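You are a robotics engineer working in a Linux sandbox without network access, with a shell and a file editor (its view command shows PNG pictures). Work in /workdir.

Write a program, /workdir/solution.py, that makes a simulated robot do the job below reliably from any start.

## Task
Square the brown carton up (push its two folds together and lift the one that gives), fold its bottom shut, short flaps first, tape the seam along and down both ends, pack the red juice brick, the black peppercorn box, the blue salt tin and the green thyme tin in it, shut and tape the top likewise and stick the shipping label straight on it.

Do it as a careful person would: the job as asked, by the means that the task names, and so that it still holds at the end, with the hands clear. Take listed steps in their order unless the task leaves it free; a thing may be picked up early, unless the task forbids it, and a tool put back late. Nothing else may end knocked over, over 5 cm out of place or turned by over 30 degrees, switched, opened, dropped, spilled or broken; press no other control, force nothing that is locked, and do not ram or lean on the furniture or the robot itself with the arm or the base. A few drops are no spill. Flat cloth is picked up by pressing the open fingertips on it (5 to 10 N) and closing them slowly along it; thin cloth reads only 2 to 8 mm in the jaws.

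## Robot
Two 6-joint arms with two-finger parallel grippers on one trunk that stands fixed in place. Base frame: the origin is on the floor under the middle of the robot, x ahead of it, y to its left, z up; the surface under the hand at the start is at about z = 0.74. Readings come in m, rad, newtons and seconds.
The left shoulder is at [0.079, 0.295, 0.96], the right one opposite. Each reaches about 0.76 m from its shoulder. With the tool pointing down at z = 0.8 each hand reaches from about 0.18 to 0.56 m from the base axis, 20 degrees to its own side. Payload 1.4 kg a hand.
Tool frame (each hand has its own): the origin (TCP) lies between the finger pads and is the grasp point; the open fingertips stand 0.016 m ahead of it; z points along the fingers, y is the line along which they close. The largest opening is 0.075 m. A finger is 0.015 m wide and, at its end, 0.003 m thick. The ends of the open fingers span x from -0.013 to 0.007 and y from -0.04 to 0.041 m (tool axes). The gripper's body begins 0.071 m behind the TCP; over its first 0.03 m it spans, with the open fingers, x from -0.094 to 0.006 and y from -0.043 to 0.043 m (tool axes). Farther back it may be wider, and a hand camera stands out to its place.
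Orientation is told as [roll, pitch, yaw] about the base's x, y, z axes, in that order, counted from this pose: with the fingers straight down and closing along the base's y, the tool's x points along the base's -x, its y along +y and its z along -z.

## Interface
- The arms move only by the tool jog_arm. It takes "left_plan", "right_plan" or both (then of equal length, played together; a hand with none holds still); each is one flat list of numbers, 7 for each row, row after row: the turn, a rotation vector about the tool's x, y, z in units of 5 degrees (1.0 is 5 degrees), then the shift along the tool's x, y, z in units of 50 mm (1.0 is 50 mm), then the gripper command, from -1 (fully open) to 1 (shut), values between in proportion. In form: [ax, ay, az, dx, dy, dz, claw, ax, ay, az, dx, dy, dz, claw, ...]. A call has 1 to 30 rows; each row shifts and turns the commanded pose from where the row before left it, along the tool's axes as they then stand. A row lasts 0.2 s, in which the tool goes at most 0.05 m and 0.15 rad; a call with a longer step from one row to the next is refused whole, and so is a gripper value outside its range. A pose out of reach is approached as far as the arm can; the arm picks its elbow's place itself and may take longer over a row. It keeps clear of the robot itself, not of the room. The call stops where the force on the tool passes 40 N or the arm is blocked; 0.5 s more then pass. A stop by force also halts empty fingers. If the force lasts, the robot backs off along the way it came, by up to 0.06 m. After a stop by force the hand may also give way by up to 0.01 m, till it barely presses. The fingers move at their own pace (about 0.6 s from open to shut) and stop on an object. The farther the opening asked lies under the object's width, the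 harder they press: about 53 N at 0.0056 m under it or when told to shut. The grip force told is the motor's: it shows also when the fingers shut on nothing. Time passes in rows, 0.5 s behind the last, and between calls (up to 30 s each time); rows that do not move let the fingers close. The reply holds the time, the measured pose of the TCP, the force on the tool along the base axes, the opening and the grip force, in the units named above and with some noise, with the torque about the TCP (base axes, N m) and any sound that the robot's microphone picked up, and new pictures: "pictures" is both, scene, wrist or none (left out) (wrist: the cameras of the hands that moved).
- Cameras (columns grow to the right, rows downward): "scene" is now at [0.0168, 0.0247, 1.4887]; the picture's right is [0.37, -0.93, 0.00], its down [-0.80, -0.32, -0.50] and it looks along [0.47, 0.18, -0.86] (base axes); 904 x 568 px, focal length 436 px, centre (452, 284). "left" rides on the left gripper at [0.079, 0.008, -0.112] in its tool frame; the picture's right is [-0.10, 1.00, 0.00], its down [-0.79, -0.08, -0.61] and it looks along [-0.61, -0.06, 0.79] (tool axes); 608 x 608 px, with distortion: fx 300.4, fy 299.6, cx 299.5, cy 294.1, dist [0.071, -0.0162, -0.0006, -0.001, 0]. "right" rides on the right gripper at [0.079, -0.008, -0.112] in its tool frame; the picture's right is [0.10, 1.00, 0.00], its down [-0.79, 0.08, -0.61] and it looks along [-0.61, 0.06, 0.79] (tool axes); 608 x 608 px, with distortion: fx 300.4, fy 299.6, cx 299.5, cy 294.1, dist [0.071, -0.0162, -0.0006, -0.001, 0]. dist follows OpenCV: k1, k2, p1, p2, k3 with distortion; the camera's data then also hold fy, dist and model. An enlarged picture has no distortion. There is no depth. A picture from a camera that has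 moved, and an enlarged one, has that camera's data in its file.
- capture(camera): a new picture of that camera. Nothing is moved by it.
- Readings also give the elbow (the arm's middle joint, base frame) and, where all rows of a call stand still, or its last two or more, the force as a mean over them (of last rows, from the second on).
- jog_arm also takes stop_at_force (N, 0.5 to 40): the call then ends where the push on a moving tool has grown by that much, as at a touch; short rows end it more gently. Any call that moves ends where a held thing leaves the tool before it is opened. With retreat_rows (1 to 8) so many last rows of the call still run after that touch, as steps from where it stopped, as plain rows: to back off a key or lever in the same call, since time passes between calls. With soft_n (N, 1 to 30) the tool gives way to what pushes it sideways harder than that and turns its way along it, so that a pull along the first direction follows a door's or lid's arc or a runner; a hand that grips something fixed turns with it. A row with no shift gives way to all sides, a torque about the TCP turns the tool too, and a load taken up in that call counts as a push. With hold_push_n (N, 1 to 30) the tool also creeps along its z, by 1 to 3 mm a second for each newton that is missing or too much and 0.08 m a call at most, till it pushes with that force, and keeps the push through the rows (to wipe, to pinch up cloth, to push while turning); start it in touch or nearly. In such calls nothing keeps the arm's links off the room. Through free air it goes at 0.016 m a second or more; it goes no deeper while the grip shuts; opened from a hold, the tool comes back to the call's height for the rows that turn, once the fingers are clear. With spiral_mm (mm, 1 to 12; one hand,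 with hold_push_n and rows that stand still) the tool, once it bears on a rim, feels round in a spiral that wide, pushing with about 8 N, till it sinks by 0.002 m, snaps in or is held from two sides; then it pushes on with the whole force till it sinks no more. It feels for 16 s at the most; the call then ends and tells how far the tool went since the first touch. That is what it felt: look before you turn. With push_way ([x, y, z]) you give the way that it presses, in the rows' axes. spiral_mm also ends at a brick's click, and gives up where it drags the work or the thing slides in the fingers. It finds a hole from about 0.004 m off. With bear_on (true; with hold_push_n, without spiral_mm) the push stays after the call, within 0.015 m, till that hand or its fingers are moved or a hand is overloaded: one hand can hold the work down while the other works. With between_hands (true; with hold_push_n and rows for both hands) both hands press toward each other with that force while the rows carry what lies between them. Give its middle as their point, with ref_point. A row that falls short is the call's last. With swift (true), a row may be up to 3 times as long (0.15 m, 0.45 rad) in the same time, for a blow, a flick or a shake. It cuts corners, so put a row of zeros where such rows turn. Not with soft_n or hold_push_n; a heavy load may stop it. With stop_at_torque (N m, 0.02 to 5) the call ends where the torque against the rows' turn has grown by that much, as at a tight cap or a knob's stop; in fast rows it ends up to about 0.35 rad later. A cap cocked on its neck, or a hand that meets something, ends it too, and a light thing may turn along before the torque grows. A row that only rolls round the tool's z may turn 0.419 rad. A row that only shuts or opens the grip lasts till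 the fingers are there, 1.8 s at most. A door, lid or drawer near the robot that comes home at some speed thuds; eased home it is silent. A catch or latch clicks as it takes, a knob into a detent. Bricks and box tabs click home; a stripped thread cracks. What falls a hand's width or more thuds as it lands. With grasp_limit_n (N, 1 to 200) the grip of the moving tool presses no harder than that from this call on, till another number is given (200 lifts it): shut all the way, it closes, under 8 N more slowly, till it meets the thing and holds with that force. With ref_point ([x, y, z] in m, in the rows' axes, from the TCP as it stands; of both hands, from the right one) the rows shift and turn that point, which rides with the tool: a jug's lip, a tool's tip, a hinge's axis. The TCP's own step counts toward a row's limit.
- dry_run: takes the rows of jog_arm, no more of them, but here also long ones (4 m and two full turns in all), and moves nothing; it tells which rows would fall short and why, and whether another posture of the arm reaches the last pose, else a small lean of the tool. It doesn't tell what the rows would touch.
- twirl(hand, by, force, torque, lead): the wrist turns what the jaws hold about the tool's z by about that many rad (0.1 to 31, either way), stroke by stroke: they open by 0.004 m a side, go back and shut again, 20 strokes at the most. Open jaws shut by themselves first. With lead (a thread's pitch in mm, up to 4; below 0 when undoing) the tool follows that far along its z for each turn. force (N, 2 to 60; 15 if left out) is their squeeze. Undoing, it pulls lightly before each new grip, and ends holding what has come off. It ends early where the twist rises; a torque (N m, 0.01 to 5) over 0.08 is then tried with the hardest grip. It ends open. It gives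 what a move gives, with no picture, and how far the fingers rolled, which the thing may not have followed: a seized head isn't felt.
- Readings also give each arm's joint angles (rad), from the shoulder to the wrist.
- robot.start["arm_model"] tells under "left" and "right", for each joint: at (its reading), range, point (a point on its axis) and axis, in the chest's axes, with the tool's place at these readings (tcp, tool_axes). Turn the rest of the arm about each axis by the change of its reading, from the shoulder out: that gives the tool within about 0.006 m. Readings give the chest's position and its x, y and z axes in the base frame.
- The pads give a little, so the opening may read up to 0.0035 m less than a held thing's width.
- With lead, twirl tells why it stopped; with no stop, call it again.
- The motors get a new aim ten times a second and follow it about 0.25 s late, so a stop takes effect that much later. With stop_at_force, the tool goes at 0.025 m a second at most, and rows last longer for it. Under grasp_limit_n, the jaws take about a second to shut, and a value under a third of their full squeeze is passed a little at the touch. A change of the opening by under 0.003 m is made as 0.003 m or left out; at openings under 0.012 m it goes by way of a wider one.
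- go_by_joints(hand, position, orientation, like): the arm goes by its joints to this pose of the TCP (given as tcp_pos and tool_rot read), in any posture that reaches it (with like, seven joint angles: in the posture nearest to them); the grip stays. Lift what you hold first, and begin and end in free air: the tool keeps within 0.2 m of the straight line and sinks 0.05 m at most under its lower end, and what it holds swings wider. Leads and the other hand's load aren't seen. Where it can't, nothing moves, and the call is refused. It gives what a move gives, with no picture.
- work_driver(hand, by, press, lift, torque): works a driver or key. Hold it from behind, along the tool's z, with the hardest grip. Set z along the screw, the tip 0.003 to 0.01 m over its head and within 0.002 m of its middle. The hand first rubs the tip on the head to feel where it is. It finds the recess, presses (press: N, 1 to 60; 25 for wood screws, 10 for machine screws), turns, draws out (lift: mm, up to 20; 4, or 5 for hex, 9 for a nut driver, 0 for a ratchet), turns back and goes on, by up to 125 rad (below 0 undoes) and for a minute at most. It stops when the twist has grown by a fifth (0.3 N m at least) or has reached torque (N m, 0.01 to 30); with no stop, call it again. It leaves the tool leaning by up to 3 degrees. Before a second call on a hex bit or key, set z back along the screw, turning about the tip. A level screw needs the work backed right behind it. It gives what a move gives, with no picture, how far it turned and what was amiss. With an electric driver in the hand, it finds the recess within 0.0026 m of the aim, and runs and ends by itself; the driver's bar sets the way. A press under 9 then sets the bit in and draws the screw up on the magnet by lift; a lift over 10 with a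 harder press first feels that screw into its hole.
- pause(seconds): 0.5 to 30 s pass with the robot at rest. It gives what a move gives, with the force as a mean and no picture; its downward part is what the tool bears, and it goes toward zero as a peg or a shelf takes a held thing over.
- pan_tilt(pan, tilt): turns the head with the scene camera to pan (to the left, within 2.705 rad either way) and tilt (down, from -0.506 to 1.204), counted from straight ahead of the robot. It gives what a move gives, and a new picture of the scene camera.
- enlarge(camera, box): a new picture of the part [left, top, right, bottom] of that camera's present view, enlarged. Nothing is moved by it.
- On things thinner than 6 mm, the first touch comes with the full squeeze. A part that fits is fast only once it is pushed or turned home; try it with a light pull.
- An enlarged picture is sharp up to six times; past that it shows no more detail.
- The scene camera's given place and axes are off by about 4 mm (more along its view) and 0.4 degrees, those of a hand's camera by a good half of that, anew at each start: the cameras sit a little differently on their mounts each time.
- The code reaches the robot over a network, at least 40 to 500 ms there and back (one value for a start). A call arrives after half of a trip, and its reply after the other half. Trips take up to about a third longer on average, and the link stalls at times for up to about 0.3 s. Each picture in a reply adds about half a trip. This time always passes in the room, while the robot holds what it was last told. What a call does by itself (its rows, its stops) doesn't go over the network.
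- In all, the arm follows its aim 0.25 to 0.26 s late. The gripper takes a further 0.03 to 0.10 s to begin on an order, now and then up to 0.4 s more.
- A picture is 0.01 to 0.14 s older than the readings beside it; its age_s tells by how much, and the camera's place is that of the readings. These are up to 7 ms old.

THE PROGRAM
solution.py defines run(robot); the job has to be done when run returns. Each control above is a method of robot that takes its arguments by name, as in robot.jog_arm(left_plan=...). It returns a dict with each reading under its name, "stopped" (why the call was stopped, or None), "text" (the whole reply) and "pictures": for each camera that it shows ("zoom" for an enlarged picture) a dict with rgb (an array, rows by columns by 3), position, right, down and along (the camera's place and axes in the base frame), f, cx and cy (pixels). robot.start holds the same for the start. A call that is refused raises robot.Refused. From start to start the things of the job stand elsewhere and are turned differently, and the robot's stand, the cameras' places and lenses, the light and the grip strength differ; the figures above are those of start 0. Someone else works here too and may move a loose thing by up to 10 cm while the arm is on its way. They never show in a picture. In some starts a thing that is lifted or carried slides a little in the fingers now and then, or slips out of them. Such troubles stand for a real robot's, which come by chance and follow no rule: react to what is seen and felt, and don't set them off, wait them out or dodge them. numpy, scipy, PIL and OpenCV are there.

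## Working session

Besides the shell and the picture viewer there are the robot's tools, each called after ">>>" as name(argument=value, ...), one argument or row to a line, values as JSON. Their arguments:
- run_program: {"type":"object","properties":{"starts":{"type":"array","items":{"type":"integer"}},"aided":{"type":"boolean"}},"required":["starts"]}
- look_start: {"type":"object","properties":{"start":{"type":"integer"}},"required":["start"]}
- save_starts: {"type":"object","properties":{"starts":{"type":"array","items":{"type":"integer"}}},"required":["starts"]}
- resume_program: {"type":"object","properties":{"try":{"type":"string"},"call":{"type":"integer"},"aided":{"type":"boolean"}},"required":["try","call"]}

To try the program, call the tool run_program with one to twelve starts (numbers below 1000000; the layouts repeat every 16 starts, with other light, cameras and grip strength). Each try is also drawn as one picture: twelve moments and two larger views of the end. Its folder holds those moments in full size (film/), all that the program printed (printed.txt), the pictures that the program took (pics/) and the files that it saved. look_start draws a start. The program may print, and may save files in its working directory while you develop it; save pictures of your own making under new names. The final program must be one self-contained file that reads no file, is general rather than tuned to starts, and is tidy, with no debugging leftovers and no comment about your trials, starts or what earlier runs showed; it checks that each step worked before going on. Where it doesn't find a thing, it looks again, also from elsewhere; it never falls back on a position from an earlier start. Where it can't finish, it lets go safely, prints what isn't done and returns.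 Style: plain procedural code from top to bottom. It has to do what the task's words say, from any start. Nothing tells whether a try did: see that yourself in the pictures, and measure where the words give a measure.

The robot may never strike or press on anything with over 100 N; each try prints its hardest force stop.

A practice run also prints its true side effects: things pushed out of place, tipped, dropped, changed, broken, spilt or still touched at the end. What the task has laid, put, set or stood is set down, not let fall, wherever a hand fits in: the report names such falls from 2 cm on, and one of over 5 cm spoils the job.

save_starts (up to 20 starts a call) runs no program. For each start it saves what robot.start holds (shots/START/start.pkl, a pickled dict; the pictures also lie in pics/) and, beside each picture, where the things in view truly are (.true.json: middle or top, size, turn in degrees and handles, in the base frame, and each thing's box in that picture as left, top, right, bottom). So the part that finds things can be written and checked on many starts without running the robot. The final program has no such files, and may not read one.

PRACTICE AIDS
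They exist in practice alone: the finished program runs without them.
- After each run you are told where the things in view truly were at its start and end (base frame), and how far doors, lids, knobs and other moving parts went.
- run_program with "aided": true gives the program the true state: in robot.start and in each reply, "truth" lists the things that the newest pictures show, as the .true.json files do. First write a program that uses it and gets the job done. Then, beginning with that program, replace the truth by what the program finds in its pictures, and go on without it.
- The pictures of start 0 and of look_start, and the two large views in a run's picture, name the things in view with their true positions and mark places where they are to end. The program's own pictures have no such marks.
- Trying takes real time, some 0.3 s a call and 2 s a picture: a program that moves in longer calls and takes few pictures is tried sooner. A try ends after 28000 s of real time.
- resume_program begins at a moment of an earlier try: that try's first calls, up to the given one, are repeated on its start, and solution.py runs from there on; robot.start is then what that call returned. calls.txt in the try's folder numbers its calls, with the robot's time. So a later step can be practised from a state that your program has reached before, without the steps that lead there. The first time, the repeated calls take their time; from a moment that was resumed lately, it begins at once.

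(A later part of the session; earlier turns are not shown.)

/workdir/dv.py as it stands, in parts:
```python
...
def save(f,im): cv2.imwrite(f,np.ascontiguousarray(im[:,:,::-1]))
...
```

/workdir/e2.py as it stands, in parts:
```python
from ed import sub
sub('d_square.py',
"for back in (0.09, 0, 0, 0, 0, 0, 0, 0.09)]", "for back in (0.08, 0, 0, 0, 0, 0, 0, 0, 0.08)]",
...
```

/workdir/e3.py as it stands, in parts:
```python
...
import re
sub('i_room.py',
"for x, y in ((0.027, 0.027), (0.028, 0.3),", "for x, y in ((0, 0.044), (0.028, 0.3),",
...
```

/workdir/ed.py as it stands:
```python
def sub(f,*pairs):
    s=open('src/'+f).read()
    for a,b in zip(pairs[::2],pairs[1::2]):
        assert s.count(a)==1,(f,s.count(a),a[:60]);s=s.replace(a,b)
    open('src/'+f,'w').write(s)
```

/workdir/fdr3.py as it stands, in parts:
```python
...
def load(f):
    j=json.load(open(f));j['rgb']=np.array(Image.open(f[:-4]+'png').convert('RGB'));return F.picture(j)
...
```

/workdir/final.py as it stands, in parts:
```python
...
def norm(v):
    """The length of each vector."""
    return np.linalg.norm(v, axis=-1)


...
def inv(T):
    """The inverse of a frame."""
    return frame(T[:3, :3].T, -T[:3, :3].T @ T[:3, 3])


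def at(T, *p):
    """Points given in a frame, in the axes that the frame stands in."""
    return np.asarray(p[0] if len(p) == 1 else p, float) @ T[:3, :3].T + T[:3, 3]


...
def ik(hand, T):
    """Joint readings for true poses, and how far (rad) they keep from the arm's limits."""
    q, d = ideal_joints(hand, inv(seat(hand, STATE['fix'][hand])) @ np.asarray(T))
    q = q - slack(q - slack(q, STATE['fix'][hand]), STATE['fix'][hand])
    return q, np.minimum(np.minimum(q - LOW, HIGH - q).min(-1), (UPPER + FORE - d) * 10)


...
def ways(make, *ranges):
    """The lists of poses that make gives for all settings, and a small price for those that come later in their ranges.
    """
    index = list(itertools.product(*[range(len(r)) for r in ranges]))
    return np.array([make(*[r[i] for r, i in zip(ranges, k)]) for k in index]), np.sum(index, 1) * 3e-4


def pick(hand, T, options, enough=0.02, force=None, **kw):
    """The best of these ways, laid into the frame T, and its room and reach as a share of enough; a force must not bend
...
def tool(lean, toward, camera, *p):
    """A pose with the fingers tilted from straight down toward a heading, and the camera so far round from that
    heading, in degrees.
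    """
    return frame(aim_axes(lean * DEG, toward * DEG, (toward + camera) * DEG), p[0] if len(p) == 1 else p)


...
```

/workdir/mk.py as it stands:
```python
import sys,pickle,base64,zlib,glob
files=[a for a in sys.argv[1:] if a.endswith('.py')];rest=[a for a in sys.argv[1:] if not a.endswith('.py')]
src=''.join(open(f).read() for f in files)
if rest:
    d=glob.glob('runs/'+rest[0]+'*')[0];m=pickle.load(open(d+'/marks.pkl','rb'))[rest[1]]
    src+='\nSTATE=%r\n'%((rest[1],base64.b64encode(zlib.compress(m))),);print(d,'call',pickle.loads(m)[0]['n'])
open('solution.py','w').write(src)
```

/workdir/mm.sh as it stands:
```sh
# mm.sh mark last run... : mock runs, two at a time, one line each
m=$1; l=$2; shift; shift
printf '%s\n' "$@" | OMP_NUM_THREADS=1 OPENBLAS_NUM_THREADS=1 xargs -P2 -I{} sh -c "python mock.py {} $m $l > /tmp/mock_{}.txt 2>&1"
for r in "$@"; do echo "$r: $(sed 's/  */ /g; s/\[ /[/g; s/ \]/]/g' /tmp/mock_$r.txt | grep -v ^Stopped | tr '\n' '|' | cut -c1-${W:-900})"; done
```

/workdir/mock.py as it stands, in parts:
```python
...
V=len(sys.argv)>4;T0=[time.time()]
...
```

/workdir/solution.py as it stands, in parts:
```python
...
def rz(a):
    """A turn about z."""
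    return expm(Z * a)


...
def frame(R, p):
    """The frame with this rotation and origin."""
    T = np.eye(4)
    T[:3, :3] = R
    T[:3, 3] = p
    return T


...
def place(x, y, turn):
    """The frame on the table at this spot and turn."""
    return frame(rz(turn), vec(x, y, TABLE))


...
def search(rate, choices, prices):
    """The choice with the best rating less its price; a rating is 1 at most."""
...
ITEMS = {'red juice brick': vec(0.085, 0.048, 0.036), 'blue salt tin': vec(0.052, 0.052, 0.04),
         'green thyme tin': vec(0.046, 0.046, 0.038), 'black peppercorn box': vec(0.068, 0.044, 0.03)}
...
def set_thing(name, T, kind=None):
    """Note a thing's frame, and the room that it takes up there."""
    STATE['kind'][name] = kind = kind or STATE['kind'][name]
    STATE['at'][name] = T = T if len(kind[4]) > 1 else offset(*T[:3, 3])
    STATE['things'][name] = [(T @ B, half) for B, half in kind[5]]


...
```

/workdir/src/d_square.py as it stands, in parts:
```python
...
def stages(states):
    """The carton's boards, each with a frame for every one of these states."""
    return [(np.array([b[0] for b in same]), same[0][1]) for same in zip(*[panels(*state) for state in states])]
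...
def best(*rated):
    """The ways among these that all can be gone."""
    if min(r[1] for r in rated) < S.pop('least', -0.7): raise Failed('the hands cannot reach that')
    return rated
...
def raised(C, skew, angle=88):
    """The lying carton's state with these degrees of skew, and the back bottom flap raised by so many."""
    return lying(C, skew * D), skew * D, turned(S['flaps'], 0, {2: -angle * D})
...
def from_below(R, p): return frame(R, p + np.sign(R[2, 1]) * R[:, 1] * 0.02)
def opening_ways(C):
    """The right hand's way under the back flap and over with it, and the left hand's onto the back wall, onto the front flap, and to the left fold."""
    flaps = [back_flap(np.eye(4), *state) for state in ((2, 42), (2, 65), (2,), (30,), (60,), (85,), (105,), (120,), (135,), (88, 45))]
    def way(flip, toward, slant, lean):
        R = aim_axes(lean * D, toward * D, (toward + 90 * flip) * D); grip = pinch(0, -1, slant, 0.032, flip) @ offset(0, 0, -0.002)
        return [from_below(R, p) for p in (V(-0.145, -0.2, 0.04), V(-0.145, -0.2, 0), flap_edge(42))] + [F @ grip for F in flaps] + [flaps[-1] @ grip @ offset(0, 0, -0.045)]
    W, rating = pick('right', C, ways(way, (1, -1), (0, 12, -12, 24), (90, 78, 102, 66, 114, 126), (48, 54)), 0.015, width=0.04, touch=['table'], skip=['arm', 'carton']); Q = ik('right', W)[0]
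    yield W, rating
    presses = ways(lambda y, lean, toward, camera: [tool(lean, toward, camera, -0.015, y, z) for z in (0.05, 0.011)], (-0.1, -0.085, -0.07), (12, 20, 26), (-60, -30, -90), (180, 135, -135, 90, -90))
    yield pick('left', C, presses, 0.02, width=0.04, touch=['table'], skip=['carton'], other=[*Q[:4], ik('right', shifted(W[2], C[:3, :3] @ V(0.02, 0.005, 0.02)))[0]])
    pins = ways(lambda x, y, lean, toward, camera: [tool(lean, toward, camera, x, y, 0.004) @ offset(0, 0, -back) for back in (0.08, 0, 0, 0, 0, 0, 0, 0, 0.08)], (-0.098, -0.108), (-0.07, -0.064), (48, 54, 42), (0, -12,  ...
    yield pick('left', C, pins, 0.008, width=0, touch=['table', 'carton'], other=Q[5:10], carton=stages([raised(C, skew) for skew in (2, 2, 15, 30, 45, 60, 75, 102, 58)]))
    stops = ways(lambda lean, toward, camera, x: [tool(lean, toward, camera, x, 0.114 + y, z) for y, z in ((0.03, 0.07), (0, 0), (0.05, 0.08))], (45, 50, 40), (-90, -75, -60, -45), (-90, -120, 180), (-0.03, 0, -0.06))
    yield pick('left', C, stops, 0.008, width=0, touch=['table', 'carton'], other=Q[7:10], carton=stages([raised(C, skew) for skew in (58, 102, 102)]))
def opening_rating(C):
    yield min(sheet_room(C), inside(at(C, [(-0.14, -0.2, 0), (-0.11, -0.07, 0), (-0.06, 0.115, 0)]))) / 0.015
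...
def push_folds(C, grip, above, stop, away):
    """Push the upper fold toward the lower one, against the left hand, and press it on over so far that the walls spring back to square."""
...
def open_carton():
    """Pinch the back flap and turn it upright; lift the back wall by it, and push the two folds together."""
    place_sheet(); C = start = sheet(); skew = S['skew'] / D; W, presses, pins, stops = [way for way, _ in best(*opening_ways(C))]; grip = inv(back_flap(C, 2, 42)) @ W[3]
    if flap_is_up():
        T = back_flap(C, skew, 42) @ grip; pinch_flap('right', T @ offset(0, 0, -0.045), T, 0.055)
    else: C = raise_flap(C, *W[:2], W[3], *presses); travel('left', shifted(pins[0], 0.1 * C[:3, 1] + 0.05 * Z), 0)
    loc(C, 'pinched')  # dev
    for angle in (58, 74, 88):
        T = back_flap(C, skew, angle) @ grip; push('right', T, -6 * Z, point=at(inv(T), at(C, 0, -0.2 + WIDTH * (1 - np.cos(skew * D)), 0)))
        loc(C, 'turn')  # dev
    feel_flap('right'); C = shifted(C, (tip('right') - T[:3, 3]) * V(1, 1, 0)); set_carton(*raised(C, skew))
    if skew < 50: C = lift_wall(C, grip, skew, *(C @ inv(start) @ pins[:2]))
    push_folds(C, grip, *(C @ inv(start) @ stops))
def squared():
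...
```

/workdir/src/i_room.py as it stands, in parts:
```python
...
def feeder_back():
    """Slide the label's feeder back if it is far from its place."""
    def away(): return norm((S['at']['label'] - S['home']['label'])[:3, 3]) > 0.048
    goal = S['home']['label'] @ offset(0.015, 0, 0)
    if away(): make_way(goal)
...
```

```bash
cd /workdir; python - <<'E'
from ed import sub
sub('d_square.py', """    stops = ways(lambda lean, toward, camera, x: [tool(lean, toward, camera, x, 0.114 + y, z) for y, z in ((0.03, 0.07), (0, 0), (0.05, 0.08))], (45, 50, 40), (-90, -75, -60, -45), (-90, -120, 180), (-0.03, 0, -0.06))
    yield pick('left', C, stops, 0.008, width=0, touch=['table', 'carton'], other=Q[7:10], carton=stages([raised(C, skew) for skew in (58, 102, 102)]))
""", """    yield stopping_way(C, Q[7:10])
""", """def opening_ways(C):
""", """def stopping_way(C, other, steps=1):
    \"\"\"The left hand's way down to the left fold and up again, each checked in so many steps against the things and these joint angles of the right arm.\"\"\"
    path = np.vstack([np.linspace((0.03, 0.07), (0, 0), steps + 1), np.linspace((0, 0), (0.05, 0.08), steps + 1)[1:]])
    stops = ways(lambda lean, toward, camera, x: [tool(lean, toward, camera, x, 0.114 + y, z) for y, z in path], (45, 50, 40), (-90, -75, -60, -45), (-90, -120, 180), (-0.03, 0, -0.06))
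    way, rating = pick('left', C, stops, 0.008, width=0, touch=['table', 'carton'], other=other, carton=stages([raised(C, skew) for skew in [58] * steps + [102] * (steps + 1)]))
    return way[::steps], rating
def opening_ways(C):
""", "W, presses, pins, stops = [way for way, _ in best(*opening_ways(C))]", "W, presses, pins, _ = [way for way, _ in best(*opening_ways(C))]",
"push_folds(C, grip, *(C @ inv(start) @ stops))", "push_folds(C, grip, *stopping_way(C, ik('right', C @ inv(start) @ W[7:10])[0], 4)[0])")
sub('i_room.py', """    def away(): return norm((S['at']['label'] - S['home']['label'])[:3, 3]) > 0.048
""", """    # Peeling the label off will push the feeder a little farther ahead.
    def away(): return norm(at(inv(S['home']['label']), S['at']['label'][:3, 3]) + 0.01 * X) > 0.048
""")
E
diff -r src old/src_124 | cut -c1-200; grep -n "def stages" -A3 src/*.py | cut -c1-250; grep -n "def best(" -A5 src/*.py | cut -c1-250
for r in 121 122 123; do for f in runs/${r}_start*/log.txt; do awk -v f=$(basename $(dirname $f)) '/^BEGIN/{s=$2" "$3" "$4} /^TROUBLE/{print f" ["s"] "NR": "substr($0,9,95)}' $f; done; done | sed 's/the readings.*//' | cut -c1-160
```

```text
diff -r src/d_square.py old/src_124/d_square.py
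166,171d165
< def stopping_way(C, other, steps=1):
<     """The left hand's way down to the left fold and up again, each checked in so many steps against the things and these joint angles of the right arm."""
<     path = np.vstack([np.linspace((0.03, 0.07), (0, 0), steps + 1), np.linspace((0, 0), (0.05, 0.08), steps + 1)[1:]])
<     stops = ways(lambda lean, toward, camera, x: [tool(lean, toward, camera, x, 0.114 + y, z) for y, z in path], (45, 50, 40), (-90, -75, -60, -45), (-90, -120, 180), (-0.03, 0, -0.06))
<     way, rating = pick('left', C, stops, 0.008, width=0, touch=['table', 'carton'], other=other, carton=stages([raised(C, skew) for skew in [58] * steps + [102] * (steps + 1)]))
<     return way[::steps], rating
184c178,179
<     yield stopping_way(C, Q[7:10])
---
>     stops = ways(lambda lean, toward, camera, x: [tool(lean, toward, camera, x, 0.114 + y, z) for y, z in ((0.03, 0.07), (0, 0), (0.05, 0.08))], (45, 50, 40), (-90, -75, -60, -45), (-90, -120, 180),
>     yield pick('left', C, stops, 0.008, width=0, touch=['table', 'carton'], other=Q[7:10], carton=stages([raised(C, skew) for skew in (58, 102, 102)]))
259c254
<     place_sheet(); C = start = sheet(); skew = S['skew'] / D; W, presses, pins, _ = [way for way, _ in best(*opening_ways(C))]; grip = inv(back_flap(C, 2, 42)) @ W[3]
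---
>     place_sheet(); C = start = sheet(); skew = S['skew'] / D; W, presses, pins, stops = [way for way, _ in best(*opening_ways(C))]; grip = inv(back_flap(C, 2, 42)) @ W[3]
269c264
<     push_folds(C, grip, *stopping_way(C, ik('right', C @ inv(start) @ W[7:10])[0], 4)[0])
---
>     push_folds(C, grip, *(C @ inv(start) @ stops))
diff -r src/i_room.py old/src_124/i_room.py
81,82c81
<     # Peeling the label off will push the feeder a little farther ahead.
<     def away(): return norm(at(inv(S['home']['label']), S['at']['label'][:3, 3]) + 0.01 * X) > 0.048
---
>     def away(): return norm((S['at']['label'] - S['home']['label'])[:3, 3]) > 0.048
src/d_square.py:5:def stages(states):
src/d_square.py-6-    """The carton's boards, each with a frame for every one of these states."""
src/d_square.py-7-    return [(np.array([b[0] for b in same]), same[0][1]) for same in zip(*[panels(*state) for state in states])]
src/d_square.py-8-def resting(K, skew, flaps):
src/d_square.py:103:def best(*rated):
src/d_square.py-104-    """The ways among these that all can be gone."""
src/d_square.py-105-    if min(r[1] for r in rated) < S.pop('least', -0.7): raise Failed('the hands cannot reach that')
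src/d_square.py-106-    return rated
src/d_square.py-107-# ---- squaring the carton up
src/d_square.py-108-def sheet_room(C):
122_start242 [making room 96] 286: the hand does not get down on the black peppercorn box
122_start242 [making room 96] 313: the hand does not get down on the black peppercorn box
122_start242 [making room 96] 336: the hand does not get down on the black peppercorn box
122_start242 [making room 96] 360: the black peppercorn box is not in the hand
122_start242 [making room 96] 368: the black peppercorn box is not in the hand
122_start244 [packing 462 781] 937: the red juice brick is not in the hand
122_start246 [folding the top] 1105: the hands cannot reach that
122_start246 [folding the top] 1260: stopped in row 5 (left hand): the arm was blocked; the commanded pose is now the measured one
122_start248 [making room 111] 826: stopped in row 5 (right hand): the held thing left the tool; the commanded pose is now the meas
122_start248 [packing 789 1380] 1842: stopped in row 5 (right hand): the held thing left the tool; the commanded pose is now the meas
122_start248 [packing 789 1380] 1939: the black peppercorn box is not in the hand
122_start249 [making room 105] 583: stopped in row 5 (right hand): the arm was blocked (hand on something outside); the commanded p
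122_start249 [making room 105] 642: stopped in row 5 (right hand): the arm was blocked (hand on something outside); the commanded p
122_start249 [making room 105] 700: stopped in row 5 (right hand): the arm was blocked (hand on something outside); the commanded p
122_start249 [making room 105] 848: the red juice brick is not in the hand
122_start249 [squaring the carton] 1169: stopped in row 2 (right hand): the force on the tool passed its limit at 40 N (
122_start249 [packing 773 1419] 1983: the hands cannot reach that
122_start258 [making room 95] 128: the hands cannot reach that
122_start258 [making room 95] 134: the hands cannot reach that
122_start258 [making room 95] 140: the hands cannot reach that
122_start258 [making room 95] 146: the hands cannot reach that
122_start258 [making room 95] 152: the hands cannot reach that
122_start258 [making room 95] 158: the hands cannot reach that
122_start258 [making room 95] 164: the hands cannot reach that
122_start258 [making room 95] 170: the hands cannot reach that
122_start258 [making room 95] 176: the hands cannot reach that
122_start258 [making room 95] 182: the hands cannot reach that
122_start258 [making room 95] 188: the hands cannot reach that
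122_start258 [making room 95] 194: the hands cannot reach that
122_start258 [making room 95] 200: the hands cannot reach that
122_start258 [making room 95] 206: the hands cannot reach that
122_start258 [making room 95] 212: the hands cannot reach that
122_start258 [making room 95] 218: the hands cannot reach that
122_start258 [making room 95] 224: the hands cannot reach that
122_start258 [making room 95] 230: the hands cannot reach that
122_start258 [making room 95] 236: the hands cannot reach that
122_start258 [making room 95] 243: the hands cannot reach that
122_start258 [making room 95] 247: the label's feeder does not slide
122_start264 [squaring the carton] 1200: the walls do not give
122_start264 [squaring the carton] 1343: the black peppercorn box is not to be seen
122_start265 [making room 105] 558: stopped in row 5 (right hand): the arm was blocked (hand on something outside); the commanded p
122_start274 [folding the top] 1403: the hands cannot reach that
122_start274 [folding the top] 1412: the hands cannot reach that
122_start280 [taping the bottom] 1449: route [ 0.3  -0.75  1.5   1.25  0.    0.  ] [-0.47  0.75  0.9   1.35 -0.36 -1.97] [ 0.053  -0.0
122_start280 [taping the bottom] 1450: no free way for the left hand
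122_start280 [taping the bottom] 1604: route [ 0.3  -0.75  1.5   1.25  0.    0.  ] [-0.47  0.75  0.89  1.36 -0.36 -1.96] [ 0.053  -0.0
122_start280 [taping the bottom] 1605: no free way for the left hand
122_start280 [taping the bottom] 1771: route [ 0.3  -0.75  1.5   1.25  0.    0.  ] [-0.46  0.76  0.87  1.37 -0.36 -1.95] [ 0.053  -0.0
122_start280 [taping the bottom] 1772: no free way for the left hand
122_start280 [taping the bottom] 1929: route [ 0.3  -0.75  1.5   1.25  0.    0.  ] [-0.46  0.77  0.86  1.38 -0.36 -1.94] [ 0.053  -0.0
122_start280 [taping the bottom] 1930: no free way for the left hand
122_start280 [taping the bottom] 1945: no free way for the left hand
122_start281 [making room 105] 557: stopped in row 5 (right hand): the arm was blocked (hand on something outside); the commanded p
122_start281 [making room 105] 618: stopped in row 5 (right hand): the arm was blocked (hand on something outside); the commanded p
122_start281 [taping the bottom] 1366: the hands cannot reach that
122_start281 [taping the top] 2203: the hands cannot reach that
123_start290 [making room 96] 184: the hands cannot reach that
123_start290 [making room 96] 204: the red juice brick is not in the hand
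123_start290 [taping the bottom] 771: the hands cannot reach that
123_start290 [taping the top] 1652: the hands cannot reach that
123_start290 [putting the feeder] 1965: the hands cannot reach that
123_start290 [putting the feeder] 1967: the hands cannot reach that
123_start290 [putting the feeder] 1969: the hands cannot reach that
123_start290 [putting the feeder] 1970: the label's feeder is not back in its place
123_start290 [sticking the label] 1981: the hands cannot reach that
123_start290 [sticking the label] 1993: the hands cannot reach that
123_start290 [sticking the label] 2005: the hands cannot reach that
123_start290 [sticking the label] 2013: the hands cannot reach that
123_start295 [folding the bottom] 471: stopped in row 6 (left hand): the arm was blocked; the commanded pose is now the measured one
123_start295 [folding the bottom] 478: stopped in row 5 (left hand): the arm was blocked; the commanded pose is now the measured one
123_start295 [taping the bottom] 587: the hands cannot reach that
123_start295 [taping the bottom] 732: stopped in row 2 (left hand): the force on the tool passed its limit at 40 N (
123_start295 [folding the top] 1408: stopped in row 5 (left hand): the arm was blocked; the commanded pose is now the measured one
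123_start296 [making room 111] 855: stopped in row 5 (right hand): the held thing left the tool; the commanded pose is now the meas
123_start296 [squaring the carton] 1086: the flap is not in the hand
123_start296 [taping the bottom] 1583: the hands cannot reach that
123_start296 [packing 903 1549] 2139: the hands cannot reach that
123_start296 [putting the feeder] 2803: stopped in row 5 (right hand): the force on the tool passed its limit at 40 N (
123_start297 [making room 105] 560: stopped in row 5 (right hand): the arm was blocked (hand on something outside); the commanded p
123_start297 [making room 105] 620: stopped in row 5 (right hand): the arm was blocked (hand on something outside); the commanded p
123_start297 [squaring the carton] 1071: the walls do not give
123_start297 [squaring the carton] 1185: the walls do not give
123_start297 [squaring the carton] 1285: the walls do not give
123_start297 [squaring the carton] 1381: the walls do not give
123_start297 [squaring the carton] 1393: the walls do not give
123_start300 [taping the bottom] 551: the hands cannot reach that
123_start300 [packing 496 795] 1024: the black peppercorn box is not in the hand
123_start302 [making room 89] 92: stopped in row 6 (right hand): the held thing left the tool; the commanded pose is now the meas
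123_start302 [taping the bottom] 609: the hands cannot reach that
123_start302 [packing 506 940] 1029: the red juice brick is not in the hand
123_start303 [taping the bottom] 557: the hands cannot reach that
123_start303 [packing 480 924] 1012: the black peppercorn box is not in the hand
123_start303 [taping the top] 1366: the hands cannot reach that
123_start306 [making room 93] 166: the hands cannot reach that
123_start306 [squaring the carton] 352: stopped in row 5 (left hand): the force on the tool passed its limit at 40 N (
123_start306 [taping the bottom] 807: the hands cannot reach that
123_start306 [packing 661 1075] 1335: the hands cannot reach that
123_start306 [putting the feeder] 2035: the hands cannot reach that
123_start306 [putting the feeder] 2037: the hands cannot reach that
123_start306 [putting the feeder] 2039: the hands cannot reach that
123_start306 [putting the feeder] 2040: the label's feeder is not back in its place
123_start306 [sticking the label] 2051: the hands cannot reach that
123_start306 [sticking the label] 2064: the hands cannot reach that
123_start306 [sticking the label] 2076: the hands cannot reach that
123_start306 [sticking the label] 2084: the hands cannot reach that
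123_start312 [making room 107] 614: stopped in row 2 (right hand): the arm was blocked (hand on something outside); the commanded p
123_start312 [making room 107] 660: stopped in row 2 (right hand): the arm was blocked (hand on something outside); the commanded p
123_start312 [taping the top] 2198: the hands cannot reach that
123_start312 [putting the feeder] 2494: stopped in row 4 (right hand): the force on the tool passed its limit at 40 N (
123_start328 [making room 110] 644: stopped in row 2 (right hand): the arm was blocked (hand on something outside); the commanded p
123_start328 [making room 110] 695: stopped in row 1 (right hand): the arm was blocked (hand on something outside); the commanded p
123_start328 [making room 110] 753: stopped in row 5 (right hand): the arm was blocked (hand on something outside); the commanded p
123_start328 [squaring the carton] 1094: stopped in row 8 (right hand): the arm was blocked; the commanded pose is now the measured one
123_start328 [packing 875 1546] 2086: the black peppercorn box is not in the hand
```

```bash
cd /workdir; for f in runs/124_start*/printed.txt; do awk -v f=$(basename $(dirname $f)) '/^Now/{s=$0} /Setback|Not done/{print f" ["s"] "substr($0,12,110)}' $f; done; cat mf.sh
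```

```text
124_start338 [Now squaring the carton up.] the walls do not give.
124_start338 [Now taping the bottom.] the hands cannot reach that.
124_start339 [Now taping the top.] the hands cannot reach that.
124_start340 [Now packing.] the hands cannot reach that.
124_start341 [Now folding the bottom.] stopped in row 6 (left hand): the arm was blocked; the commanded pose is now the measured one.
124_start341 [Now taping the bottom.] the hands cannot reach that.
124_start341 [Now packing.] the green thyme tin is not in the hand.
124_start341 [Now taping the top.] the hands cannot reach that.
124_start342 [Now folding the bottom.] stopped in row 7 (left hand): the arm was blocked; the commanded pose is now the measured one.
124_start342 [Now packing.] the hands cannot reach that.
124_start342 [Now taping the top.] the hands cannot reach that.
124_start343 [Now squaring the carton up.] stopped in row 2 (left hand): the force on the tool passed its limit at 42 N (the readings are from after the 
124_start343 [Now folding the bottom.] stopped in row 7 (left hand): the arm was blocked; the commanded pose is now the measured one.
124_start343 [Now folding the top.] stopped in row 6 (left hand): the arm was blocked; the commanded pose is now the measured one.
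124_start344 [Now making room.] the blue salt tin is not in the hand.
124_start344 [Now making room.] stopped in row 5 (right hand): the arm was blocked (hand on something outside); the commanded pose is now the 
124_start344 [Now making room.] stopped in row 5 (right hand): the arm was blocked (hand on something outside); the commanded pose is now the 
124_start344 [Now making room.] stopped in row 5 (left hand): the held thing left the tool; the commanded pose is now the measured one.
124_start344 [Now taping the bottom.] the hands cannot reach that.
124_start344 [Now packing.] the hands cannot reach that.
124_start345 [Now making room.] stopped in row 5 (right hand): the arm was blocked (hand on something outside); the commanded pose is now the 
124_start345 [Now folding the bottom.] stopped in row 4 (right hand): the force on the tool passed its limit at 40 N (the readings are from after the
124_start345 [Now packing.] the hands cannot reach that.
124_start345 [Now sticking the label on.] stopped in row 1 (left hand): the force on the tool passed its limit at 40 N (the readings are from after the 
124_start346 [Now squaring the carton up.] stopped in row 6 (left hand): the force on the tool passed its limit at 40 N (the readings are from after the 
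124_start346 [Now taping the top.] the hands cannot reach that.
124_start347 [Now taping the bottom.] the hands cannot reach that.
124_start347 [Now packing.] the red juice brick is not in the hand.
# mf.sh mark last runs: mock, short
W=${W:-2600} sh mm.sh "$@" | sed 's/low shove [^|]*|//g; s/shove label right [^|]*|/s/g; s/ juice brick\| salt tin\| thyme tin\| peppercorn box//g; s/, 0.5, 0)/)/g; s/9999[0-9]*//g'
```

```bash
cd /workdir; grep go_by_joints runs/124_start345/calls.txt | tr '\n' ';'; echo; tail -1 runs/124_start345/calls.txt; cat > /tmp/pl.py <<'E'
import glob,json,sys,re
calls=[l.split() for l in open(sys.argv[1]+'/calls.txt')]
fs=sorted(glob.glob(sys.argv[1]+'/pics/*.json'),key=lambda f:int(f.split('/')[-1].split('_')[0]))
print(len(fs), json.load(open(fs[-1])).keys())
for a,b in zip(sys.argv[2::2],sys.argv[3::2]):
    print([f.split('/')[-1] for f in fs if int(a)<=int(f.split('/')[-1].split('_')[0])<=int(b)])
E
python /tmp/pl.py runs/124_start345 560 720 1285 1400; cat src/f_fold.py | sed -n 1,150p
```

```text
181 290.3 s go_by_joints;182 291.1 s go_by_joints;187 295.7 s go_by_joints;189 299.1 s go_by_joints;584 1031.3 s go_by_joints;585 1032.1 s go_by_joints;591 1040.5 s go_by_joints;593 1043.5 s go_by_joints;1229 2082.6 s go_by_joints;1230 2083.4 s go_by_joints;1235 2092.6 s go_by_joints;1261 2121.3 s go_by_joints;
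1296 2174.7 s enlarge
222 dict_keys(['position', 'right', 'down', 'along', 'f', 'cx', 'cy', 'age_s'])
['598_zoom.json', '599_scene.json', '637_zoom.json', '638_scene.json', '639_zoom.json', '641_right.json', '644_right.json', '659_zoom.json', '682_zoom.json', '689_zoom.json', '700_zoom.json']
['1285_zoom.json', '1286_zoom.json', '1287_scene.json', '1288_zoom.json', '1289_zoom.json', '1293_zoom.json', '1302_zoom.json', '1303_zoom.json', '1318_zoom.json', '1319_scene.json', '1320_zoom.json', '1341_zoom.json', '1342_scene.json', '1343_zoom.json']
# ---- carrying the carton by a flap
def upper_end(K): return int(K[2, 2] > 0)
def carton_path(K, goal):
    """The carton's frames on its way between two places, lifted only if it is to be tipped, and a rating of the room that it has."""
    shape = S['skew'], S['flaps']
    tipped = norm(K[2, :3] - goal[2, :3]) > 0.5; swung = [shifted(goal, sway * goal[:3, 1]) for sway in (-0.04, 0.04) if tipped and abs(goal[2, 2]) > 0.7]
    path = [K] + [shifted(resting(between(K, goal, t), *shape), (0.02 if tipped else 0.002) * Z) for t in np.linspace(0, 1, 7)] + [goal]
    return path, min([clearance(panels(T, *shape)) for T in path[2::2] + swung] + [inside(at(goal, CORNERS * V(0.065, 0.04, 0.03)))]) / 0.02
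def landing(goal):
    """This frame for the carton, or one beside it that is wholly on the table if the carton is tipped on its way there."""
    tipped = norm(S['K'][2, :3] - goal[2, :3]) > 0.5
    return shifted(goal, tipped * max(0.005 - inside(at(goal, CORNERS * V(LENGTH, WIDTH, HEIGHT) / 2)), 0) * S['at']['table'][:3, 0])
def carry_ways(goal, end):
    """The best pinch of each hand on each flap of one end, for the carton's way to this frame."""
    K = S['K']; skew, flaps = S['skew'], S['flaps']; goal = landing(goal); boards = panels(np.eye(4), skew, flaps); path, room = carton_path(K, goal)
    frames = np.array([K] + path + [goal]); moving = stages([(T, skew, flaps) for T in frames])
    for k in range(4 + 4 * end, 8 + 4 * end):
        F, half = boards[k]
        def way(*how):
            T = pinch(half[0], *how); back = shifted(T, -0.05 * T[:3, 2])
            return F @ np.array([back] + [T] * len(path) + [back])
        options = ways(way, (1, -1), (45, 60, 30, 75, 15, 90, 0, 105, -15), (0, 0.025, 0.05), (1, -1))
        for hand in HANDS:
            poses, rating = pick(hand, frames, options, 0.012, width=0.03, skip=['arm'], carton=moving[:k] + moving[k + 1:])
            yield poses, min(room, rating) - 0.1 * (flaps[end, k % 4] > -20 * D) - 0.3 * (flaps[end, k % 4] > 15 * D) - 5 * (flaps[end, k % 4] > 56 * D) - 0.4 * S['missed'].count(k), hand, k
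def move_carton(goal, end):
    """Pinch a flap of one end, and carry the carton to this frame."""
    (near, grip, *way, down, off), _, hand, flap = best(max(carry_ways(goal, end), key=lambda w: w[1]))[0]
    P('  move', hand, np.round(goal[:3, 3], 3), round(heading(goal[:3, 0]) / D), round(_, 2))  # dev
    S['missed'].append(flap); pinch_flap(hand, near, grip); S['missed'] = []; go(hand, *way); feel_flap(hand); go(hand, down, speed=0.05); servo(hand, down, limit=5); jaws(hand, 0.03)
    loc(np.eye(4), 'down')  # dev
    set_carton(landing(goal), S['skew'], S['flaps']); go(hand, off, speed=0.06)
def bring(goal, slack=1):
    """Bring the standing carton into this frame, unless it is there within so many times the usual."""
    def there(k=1): return S['K'][2, 2] * goal[2, 2] > 0.7 and norm((S['K'] - goal)[:3, 3]) < 0.02 * k and norm((S['K'] - goal)[:3, 0]) < 7 * D * k
    if not there(slack): persist(lambda: move_carton(goal, upper_end(goal)), lambda: measure(4, 6) and there(), 4)
def work(step, done, strict=False):
    """Do a step on the standing carton, which is first brought back to its spot if it has drifted far, or if a try has failed."""
    tries = iter(((2, 0), (0.6, -0.7), (1, -0.7), (1, -0.7)))
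    def placed_step():
        slack, least = next(tries)
        if S['flaps'][upper_end(S['K'])].min() < 56 * D: attempt(bring, S['spot'], slack)
        S['least'] = least; step()
    persist(placed_step, done, 4, strict)
def standing(x, y, turn, end):
    """The frame of the carton standing with this end up."""
    return resting(frame(rz(turn) @ rx(np.pi * (1 - end)), V(x, y, 1)), S['skew'], S['flaps'])
# ---- folding the flaps of the upper end
def hinge(K, i, way=1):
    """The frame at the middle of an upper flap's hinge: z up, and x inward, or outward for the other way."""
    T, half = panels(K, S['skew'])[i]
    return frame(rz(heading(-way * T[:3, 2])), T[:3, 3] + half[1] * Z)
def on_flap(angle, pitch, roll, camera, side, r, width):
    """The pose, in a hinge's frame, in which the outer finger's pad bears on the flap at this angle; the fingers lean inward by pitch, along the hinge by roll."""
    R = ry(-pitch * D) @ rx(roll * D) @ aim_axes(0, 0, camera * D)
    return frame(R, r * V(np.sin(angle), 0, np.cos(angle)) + BOARD / 2 * V(-np.cos(angle), 0, np.sin(angle)) + side * Y + np.sign(R[0, 1]) * R[:, 1] * width / 2)
def sweep(hand, K, i, states, width, r, pitches, rolls, sides, other=None, away=V(-0.04, 0, 0.07), sense=1, room=0.008):
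    """The best way for this hand's outer pad to follow an upper flap through these states of the flaps, and its rating."""
    angles = np.array([sense * f[upper_end(K), i] for f in states]); angles[0] -= 9 * D
    def way(pitch, roll, side, camera):
        T = [on_flap(a, p, roll, camera, side, r, width) for a, p in zip(angles, np.interp(angles, angles[[0, -1]], pitch))]
        return [shifted(T[0], V(-0.03, 0, 0.015))] + T + [shifted(T[-1], away)]
    moving = stages([(K, S['skew'], f) for f in [states[0], *states, states[-1]]])
    return pick(hand, hinge(K, i, sense), ways(way, pitches, rolls, sides, (90, -90)), room, width=width, touch=['carton'], tips=12, skip=['arm'] * (other is None), carton=moving,
                other=None if other is None else ik(OTHER[hand], other)[0])
def sides(K, flaps): return sorted(flaps, key=lambda i: -hinge(K, i)[1, 3])
def states(flaps, end, which, *rows): return [turned(flaps, end, dict(zip(which, np.array(row) * D))) for row in rows]
def follow(K, jobs, steps, hold=None, sense=1):
    """Let each hand lead its flap through these states, harder while it lags; a job is the flap, the way, the jaws' opening and the force."""
    end = upper_end(K)
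    for k, f in enumerate(steps):
        inward = {hand: hinge(K, i, sense)[:3, :3] @ V(np.cos(f[end, i]), 0, -sense * np.sin(f[end, i])) for hand, (i, *_) in jobs.items()}; more = dict.fromkeys(jobs, 0)
        for _ in range(4):
            aims = {}
            for hand, (i, W, width, force) in jobs.items():
                F = inward[hand] * (min(force, 1 + 2 * k) + more[hand]); aims[hand] = bear(hand, W[k + 1], F, -np.sign(W[k + 1][:3, 1] @ inward[hand]) * Y * width / 2)
                if hold is not None: aims[OTHER[hand]] = bear(OTHER[hand], hold, -F * V(1, 1, 0) - 7 * Z)
            play(aims, 0.07)
            loc(K, 'fold')  # dev
            lags = {hand: dot(W[k + 1][:3, 3] - tip(hand), inward[hand]) for hand, (_, W, *_) in jobs.items()}
            if max(lags.values()) < 0.012: break
            more = {hand: more[hand] + 3 * (lags[hand] > 0.012) for hand in jobs}
        if max(lags.values()) > 0.02: raise Failed('a flap is stuck')
def long_flaps(end, degrees): return some_flaps(end, (0, 2), degrees)
def ends(K): return sorted((1, 3), key=lambda i: hinge(K, i)[0, 3])
ROLLS = (0, 15, -15, 30, -30, 45, -45)
# How a pinched short flap goes on under the outer finger from half shut: its angle, the fingers' pitch and their opening.
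PRESSES = [[(angle, -54 + (last + 54) * part, width) for angle, part, width in ((64, 0.33, 0.018), (76, 0.67, 0.028), (88, 1, 0.035))] for last in (0, -15, -30)]
def crease_way(hand, K, flaps, i, other=None):
    """The best way for this hand to pinch an upper flap and turn it halfway in, and then to press a short flap down or to leave a long one."""
    end = upper_end(K); short = i % 2; first = [(a, -a, 0) for a in np.linspace(min(flaps[end, i] / D, 45), 54 if short else 58, 5 + 3 * (flaps[end, i] < -20 * D))]
    endings = PRESSES if short else [[(last, -last, 0)] for last in (74, 70, 66, 62)]
    def clear_of(T): return shifted(T, 0.042 * unit(unit(T[:3, 3] * V(1, 0, 1)) - T[:3, 2] / 2))
    def way(roll, side, camera, k):
        T = [on_flap(angle * D, pitch, roll, camera, side, 0.056, width) for angle, pitch, width in first + endings[k]]
        return [clear_of(T[0])] + T + [shifted(T[-1], V(-0.02, 0, 0.075)) if short else clear_of(T[-1])]
    moving = stages([(K, S['skew'], turned(flaps, end, {i: angle * D})) for angle, *_ in [first[0], *first, *endings[0], [42 if short else 66]]])
    rolls, sides = (ROLLS + (60, -60), (0, 0.02, -0.02, 0.04, -0.04)) if short else ((70, -70, 65, -65, 60, -60, 50, -50, 40, -40), (0.088, -0.088, 0.078, -0.078))
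    poses, prices, which = ways(way, rolls, sides, (90, -90), range(len(endings))); options = poses, prices + (not short) * 0.0012 * (np.arange(len(poses)) % 4), which
    return pick(hand, hinge(K, i), options, 0.012, width=0.035 if short else 0.01, touch=['carton'], tips=12, skip=['arm'] * (other is None), other=other, carton=moving)
def pinch_flap(hand, near, grip, width=0.04): travel(hand, near, width); go(hand, grip, speed=0.06); servo(hand, grip, limit=4); grab_flap(hand)
def turn_flap(hand, i, way, lever):
    """Turn a pinched upper flap along this way, pressing the carton on the table so far inward of the hinge."""
    for T in way:
        point = at(inv(T), at(hinge(S['K'], i), lever, 0, 0)); force = min(7, 0.16 / np.abs(give(hand, ik(hand, T)[0], Z, point)).max())
        if attempt(push, hand, T, -force * Z, point=point): push(hand, T, -0.6 * force * Z, point=point)
        feel_flap(hand)
        loc(S['K'], 'turn')  # dev
def press_down(hand, T, forces, **kw):
    """Press the fingertips down to this pose, harder while they stay above it."""
    for force in forces:
        push(hand, T, -force * Z, **kw)
        loc(S['K'], 'press')  # dev
        if tip(hand)[2] - T[2, 3] < 0.007: return
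def set_flaps(angles): set_carton(S['K'], S['skew'], turned(S['flaps'], upper_end(S['K']), {i: a * D for i, a in angles.items()}))
def crease(i):
    """Fold a short upper flap in with one hand, and let it spring back to about half shut."""
    way, _, hand = best(max([(*crease_way(hand, S['K'], S['flaps'], i), hand) for hand in HANDS], key=lambda w: w[1]))[0]
    pinch_flap(hand, *way[:2]); turn_flap(hand, i, way[2:-4], 0.04)
    for T, (_, _, width) in zip(way[-4:-1], PRESSES[0]): press_down(hand, T, (5, 8, 11), widths={hand: width})
    play({hand: bear(hand, way[-2:-5:-1])}, 0.08); go(hand, way[-1]); set_flaps({i: 45})
def pressing_way(K, i, r, steps, L):
    """The right hand's way over a long flap, onto it at r from its hinge, down with it and off it, through five states of the flaps and clear of these poses of the left hand."""
    angle = steps[0][upper_end(K), i]; on, flat = r * V(np.sin(angle), 0, np.cos(angle)) + 0.002 * Z, V(r, 0, 0.002)
    def way(side, lean, toward, camera): return [tool(lean, toward, camera, p + side * Y) for p in (on + 0.035 * Z, on, flat, flat, V(r - 0.02, 0, 0.07))]
    options = ways(way, (0, 0.025, -0.025, 0.05, -0.05), (8, 18, 28), range(0, 360, 45), (0, 90, -90, 180)); options[1].reshape(5, 3, 8, 4)[:, 2, :, 3] += 0.005
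    return pick('right', hinge(K, i), options, 0.012, width=0, touch=['carton'], other=ik('left', L)[0], carton=stages([(K, S['skew'], f) for f in steps]))
def long_flap_ways(K, flaps, i, other=None):
    """The left hand's way to turn a long flap halfway in, and the right hand's ways to press it flat and, before that, to hold the opposite one down if it is folded."""
    end = upper_end(K); k = (i + 2) % 4; now, opposite = flaps[end, [i, k]] / D
    L, rating = crease_way('left', K, turned(flaps, end, {k: 80 * D} if opposite > 20 else {}), i, other); yield L, rating
    last = np.arccos(unit(at(inv(hinge(K, i)), L[-2][:3, 3]) * V(1, 0, 1))[2]) / D
    yield pressing_way(K, i, 0.056, states(flaps, end, [i], [last], [last], [90], [90], [44]), L[-2:])
    if opposite > 20: yield pressing_way(K, k, 0.046, states(flaps, end, (i, k), (now, opposite), (now, opposite), (now, 90), (last, 90), (last, 60)), L[1:-1:2])
def press_on(R, force):
    travel('right', R[0], 0); servo('right', between(R[0], R[1], 0.6)); push('right', R[1], -force * Z)
def press_off(R): play({'right': bear('right', R[[1, -1]], np.outer((-2, 0), Z))}, 0.06)
def fold_long_flap(i, L, R, opposite=None, leave=None):
    """Turn a long flap halfway in with the left hand; let the right hand leave the flaps that it holds, and press this one flat."""
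    lever = 0.02 if S['flaps'][upper_end(S['K']), i] < -20 * D else 0.05; pinch_flap('left', *L[:2])
    if opposite is not None: press_on(opposite, 1); push('right', between(*opposite[1:3], 0.6), -5 * Z); press_down('right', opposite[2], (9, 12))
    turn_flap('left', i, L[2:-2], lever); set_flaps({i: 58})
    if leave is not None: go('right', leave)
    turn_flap('left', i, L[-2:-1], lever); set_flaps({i: 66})
    if opposite is not None: press_off(opposite)
    press_on(R, 6)
    loc(S['K'], 'both')  # dev
    push('left', L[-2], 0 * Z); jaws('left', 0.014); go('left', L[-1]); press_down('right', R[2], (13, 17, 21)); press_off(R); set_flaps({i: 44, 1: 87, 3: 87})
def locking_ways(K, flaps):
    """The right hand's way down with the far short flap, the left hand's with the near one, and the ways with the left long flap."""
```

```bash
cd /workdir; ls runs/124_start345/pics/*.png | sed 's/.*\///' | sort -n | awk -F_ '$1>1195' | tr '\n' ' '; sed -n '570,586p;1215,1232p' runs/124_start345/calls.txt | tr '\n' ';'; grep -n "pan_tilt\|enlarge\|capture" runs/124_start345/calls.txt | awk -F: '($1>540&&$1<610)||$1>1190' | cut -d: -f2 | tr '\n' ';'; python - <<'E'
from PIL import Image, ImageDraw
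fs=['599_scene','638_scene','1287_scene','1288_zoom']
W=Image.new('RGB',(1500,944))
for k,f in enumerate(fs):
    im=Image.open(f'/workdir/runs/124_start345/pics/{f}.png').convert('RGB').resize((750,472)); ImageDraw.Draw(im).text((5,5),f,fill='yellow'); W.paste(im,(750*(k%2),472*(k//2)))
W.save('/tmp/g.png')
E
```

```text
1202_zoom.png 1203_scene.png 1204_zoom.png 1223_zoom.png 1225_right.png 1245_zoom.png 1247_right.png 1264_zoom.png 1265_zoom.png 1270_zoom.png 1283_zoom.png 1284_zoom.png 1285_zoom.png 1286_zoom.png 1287_scene.png 1288_zoom.png 1289_zoom.png 1293_zoom.png 1302_zoom.png 1303_zoom.png 1318_zoom.png 1319_scene.png 1320_zoom.png 1341_zoom.png 1342_scene.png 1343_zoom.png 570 1008.4 s jog_arm;571 1009.8 s jog_arm;572 1011.3 s jog_arm;573 1012.6 s jog_arm;574 1014.2 s jog_arm;575 1017.4 s jog_arm;576 1022.0 s jog_arm;577 1023.2 s jog_arm;578 1024.0 s jog_arm;579 1025.2 s jog_arm;580 1026.6 s jog_arm;581 1027.6 s jog_arm;582 1028.8 s jog_arm;583 1030.5 s jog_arm;584 1031.3 s go_by_joints;585 1032.1 s go_by_joints;586 1032.9 s jog_arm;1215 2063.3 s jog_arm;1216 2064.9 s jog_arm;1217 2067.4 s jog_arm;1218 2067.5 s enlarge;1219 2067.7 s enlarge;1220 2074.6 s jog_arm;1221 2076.0 s jog_arm;1222 2076.8 s jog_arm;1223 2077.6 s jog_arm;1224 2077.7 s enlarge;1225 2079.3 s jog_arm;1226 2080.1 s jog_arm;1227 2080.9 s jog_arm;1228 2081.8 s jog_arm;1229 2082.6 s go_by_joints;1230 2083.4 s go_by_joints;1231 2084.7 s jog_arm;1232 2085.5 s jog_arm;556 987.2 s enlarge;557 987.8 s capture;594 1043.6 s enlarge;595 1044.3 s capture;596 1044.5 s enlarge;598 1047.8 s capture;601 1056.9 s capture;1199 2037.8 s enlarge;1201 2041.4 s capture;1218 2067.5 s enlarge;1219 2067.7 s enlarge;1224 2077.7 s enlarge;1236 2092.7 s enlarge;1237 2093.0 s enlarge;1238 2093.8 s enlarge;1239 2094.7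 s enlarge;1240 2094.9 s capture;1241 2095.1 s enlarge;1242 2095.3 s enlarge;1246 2102.2 s enlarge;1255 2112.8 s enlarge;1256 2113.0 s enlarge;1271 2138.4 s enlarge;1272 2138.7 s capture;1273 2138.8 s enlarge;1294 2174.3 s enlarge;1295 2174.6 s capture;1296 2174.7 s enlarge;
```

View /tmp/g.png

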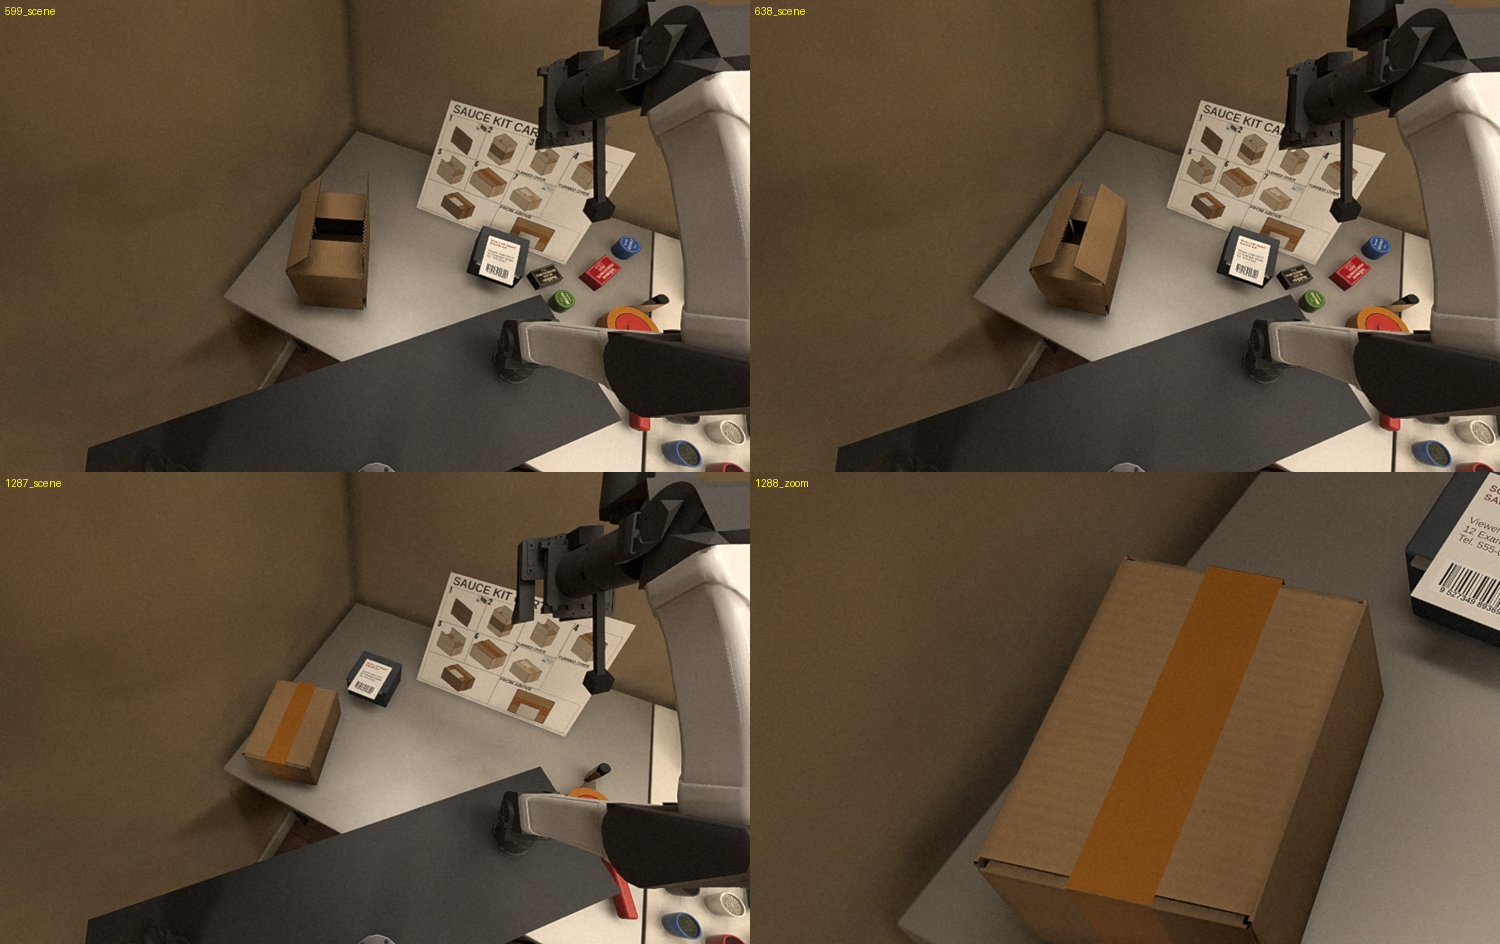

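```bash
cd /workdir; cat mm.sh; python mk.py src/*.py; cp solution.py /tmp/devsol.py; cp old/final_124.py solution.py; cat > /tmp/st.py <<'E'
import sys,pickle,re,glob; sys.path.insert(0,'/tmp')
import numpy as np, devsol as F
from devsol import *
F.P=lambda *a: print('    ',*a) if 'chose left' in ' '.join(map(str,a[:2])) else None
runs=['120_start197','119_start141','117_start101']+[d.split('/')[1] for d in sorted(glob.glob('runs/123_start*'))]
for r in runs:
    try: M=pickle.load(open(f'runs/{r}/marks.pkl','rb'))
    except Exception as e: print(r,e); continue
    if 's2' not in M: continue
    s,t=pickle.loads(M['s2']); S.update(s); S['quiet']=True
    log=open(f'runs/{r}/log.txt').read()
    m=re.search(r'T back \(\[([-\d.]+), ([-\d.]+), [-\d.]+\], ([-\d.]+)',log)
    if not m: print(r,'no back'); continue
    # things as last seen before the stop
    for n,x,y,z,a in re.findall(r'  at (\w+) [\d.]* ?\[ *([-\d.]+) +([-\d.]+) +([-\d.]+) *\] (-?\d+)',log[:m.start()]):
        name=[k for k in S['at'] if k.split()[0]==n][0]
        if name not in('carton','table','leaflet'): set_thing(name,frame(rz(float(a)*D) if name in ITEMS else rz(float(a)*D),V(float(x),float(y),float(z))))
    C=place(float(m[1]),float(m[2]),(float(m[3])+90)*D)
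    F.joints=lambda h:S['aim'][h]
    W=next(opening_ways(C))[0]; Q=ik('right',W[7:10])[0]; S['quiet']=False
    print(r); stopping_way(C,Q,1); stopping_way(C,Q,4)
E
python /tmp/st.py 2>&1 | cut -c1-170
```

```text
# mm.sh mark last run... : mock runs, two at a time, one line each
m=$1; l=$2; shift; shift
printf '%s\n' "$@" | OMP_NUM_THREADS=1 OPENBLAS_NUM_THREADS=1 xargs -P2 -I{} sh -c "python mock.py {} $m $l > /tmp/mock_{}.txt 2>&1"
for r in "$@"; do echo "$r: $(sed 's/  */ /g; s/\[ /[/g; s/ \]/]/g' /tmp/mock_$r.txt | grep -v ^Stopped | tr '\n' '|' | cut -c1-${W:-900})"; done
120_start197
       chose left [45, -75, -90, -0.06] 0.008 {}
       chose left [45, -60, -120, -0.03] 0.008 {}
119_start141
       chose left [45, -75, -90, -0.03] 0.008 {}
       chose left [45, -90, -90, -0.06] 0.008 {}
117_start101
       chose left [45, -75, -90, -0.06] 0.008 {}
       chose left [45, -60, -90, -0.06] 0.008 {}
123_start290
       chose left [45, -90, -90, -0.03] 0.008 {}
       chose left [45, -90, -90, -0.03] 0.008 {}
123_start295
       chose left [45, -90, -90, -0.03] 0.008 {}
       chose left [45, -90, -90, -0.03] 0.008 {}
123_start296
       chose left [45, -90, -90, -0.03] 0.008 {}
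       chose left [45, -90, -90, -0.03] 0.008 {}
123_start297 no back
123_start298
       chose left [45, -90, -90, -0.03] 0.008 {}
       chose left [45, -90, -90, -0.03] 0.008 {}
123_start300
       chose left [45, -60, -120, -0.06] 0.0055 {'blue salt tin': ((0.005), 1)}
       chose left [45, -60, -120, -0.06] 0.0055 {'blue salt tin': ((0.005), 4)}
123_start301
       chose left [45, -90, -90, -0.03] 0.008 {}
       chose left [45, -90, -90, -0.03] 0.008 {}
123_start302
       chose left [45, -60, -120, -0.03] 0.008 {}
       chose left [45, -60, -120, -0.03] 0.008 {}
123_start303
       chose left [45, -60, -120, -0.06] 0.008 {}
       chose left [45, -60, -120, -0.06] 0.008 {}
123_start306
       chose left [45, -90, -90, -0.03] 0.008 {}
       chose left [45, -90, -90, -0.03] 0.008 {}
123_start312
       chose left [45, -90, -90, -0.03] 0.008 {}
       chose left [45, -90, -90, -0.03] 0.008 {}
123_start328
       chose left [45, -90, -90, -0.03] 0.008 {}
       chose left [45, -90, -90, -0.03] 0.008 {}
```

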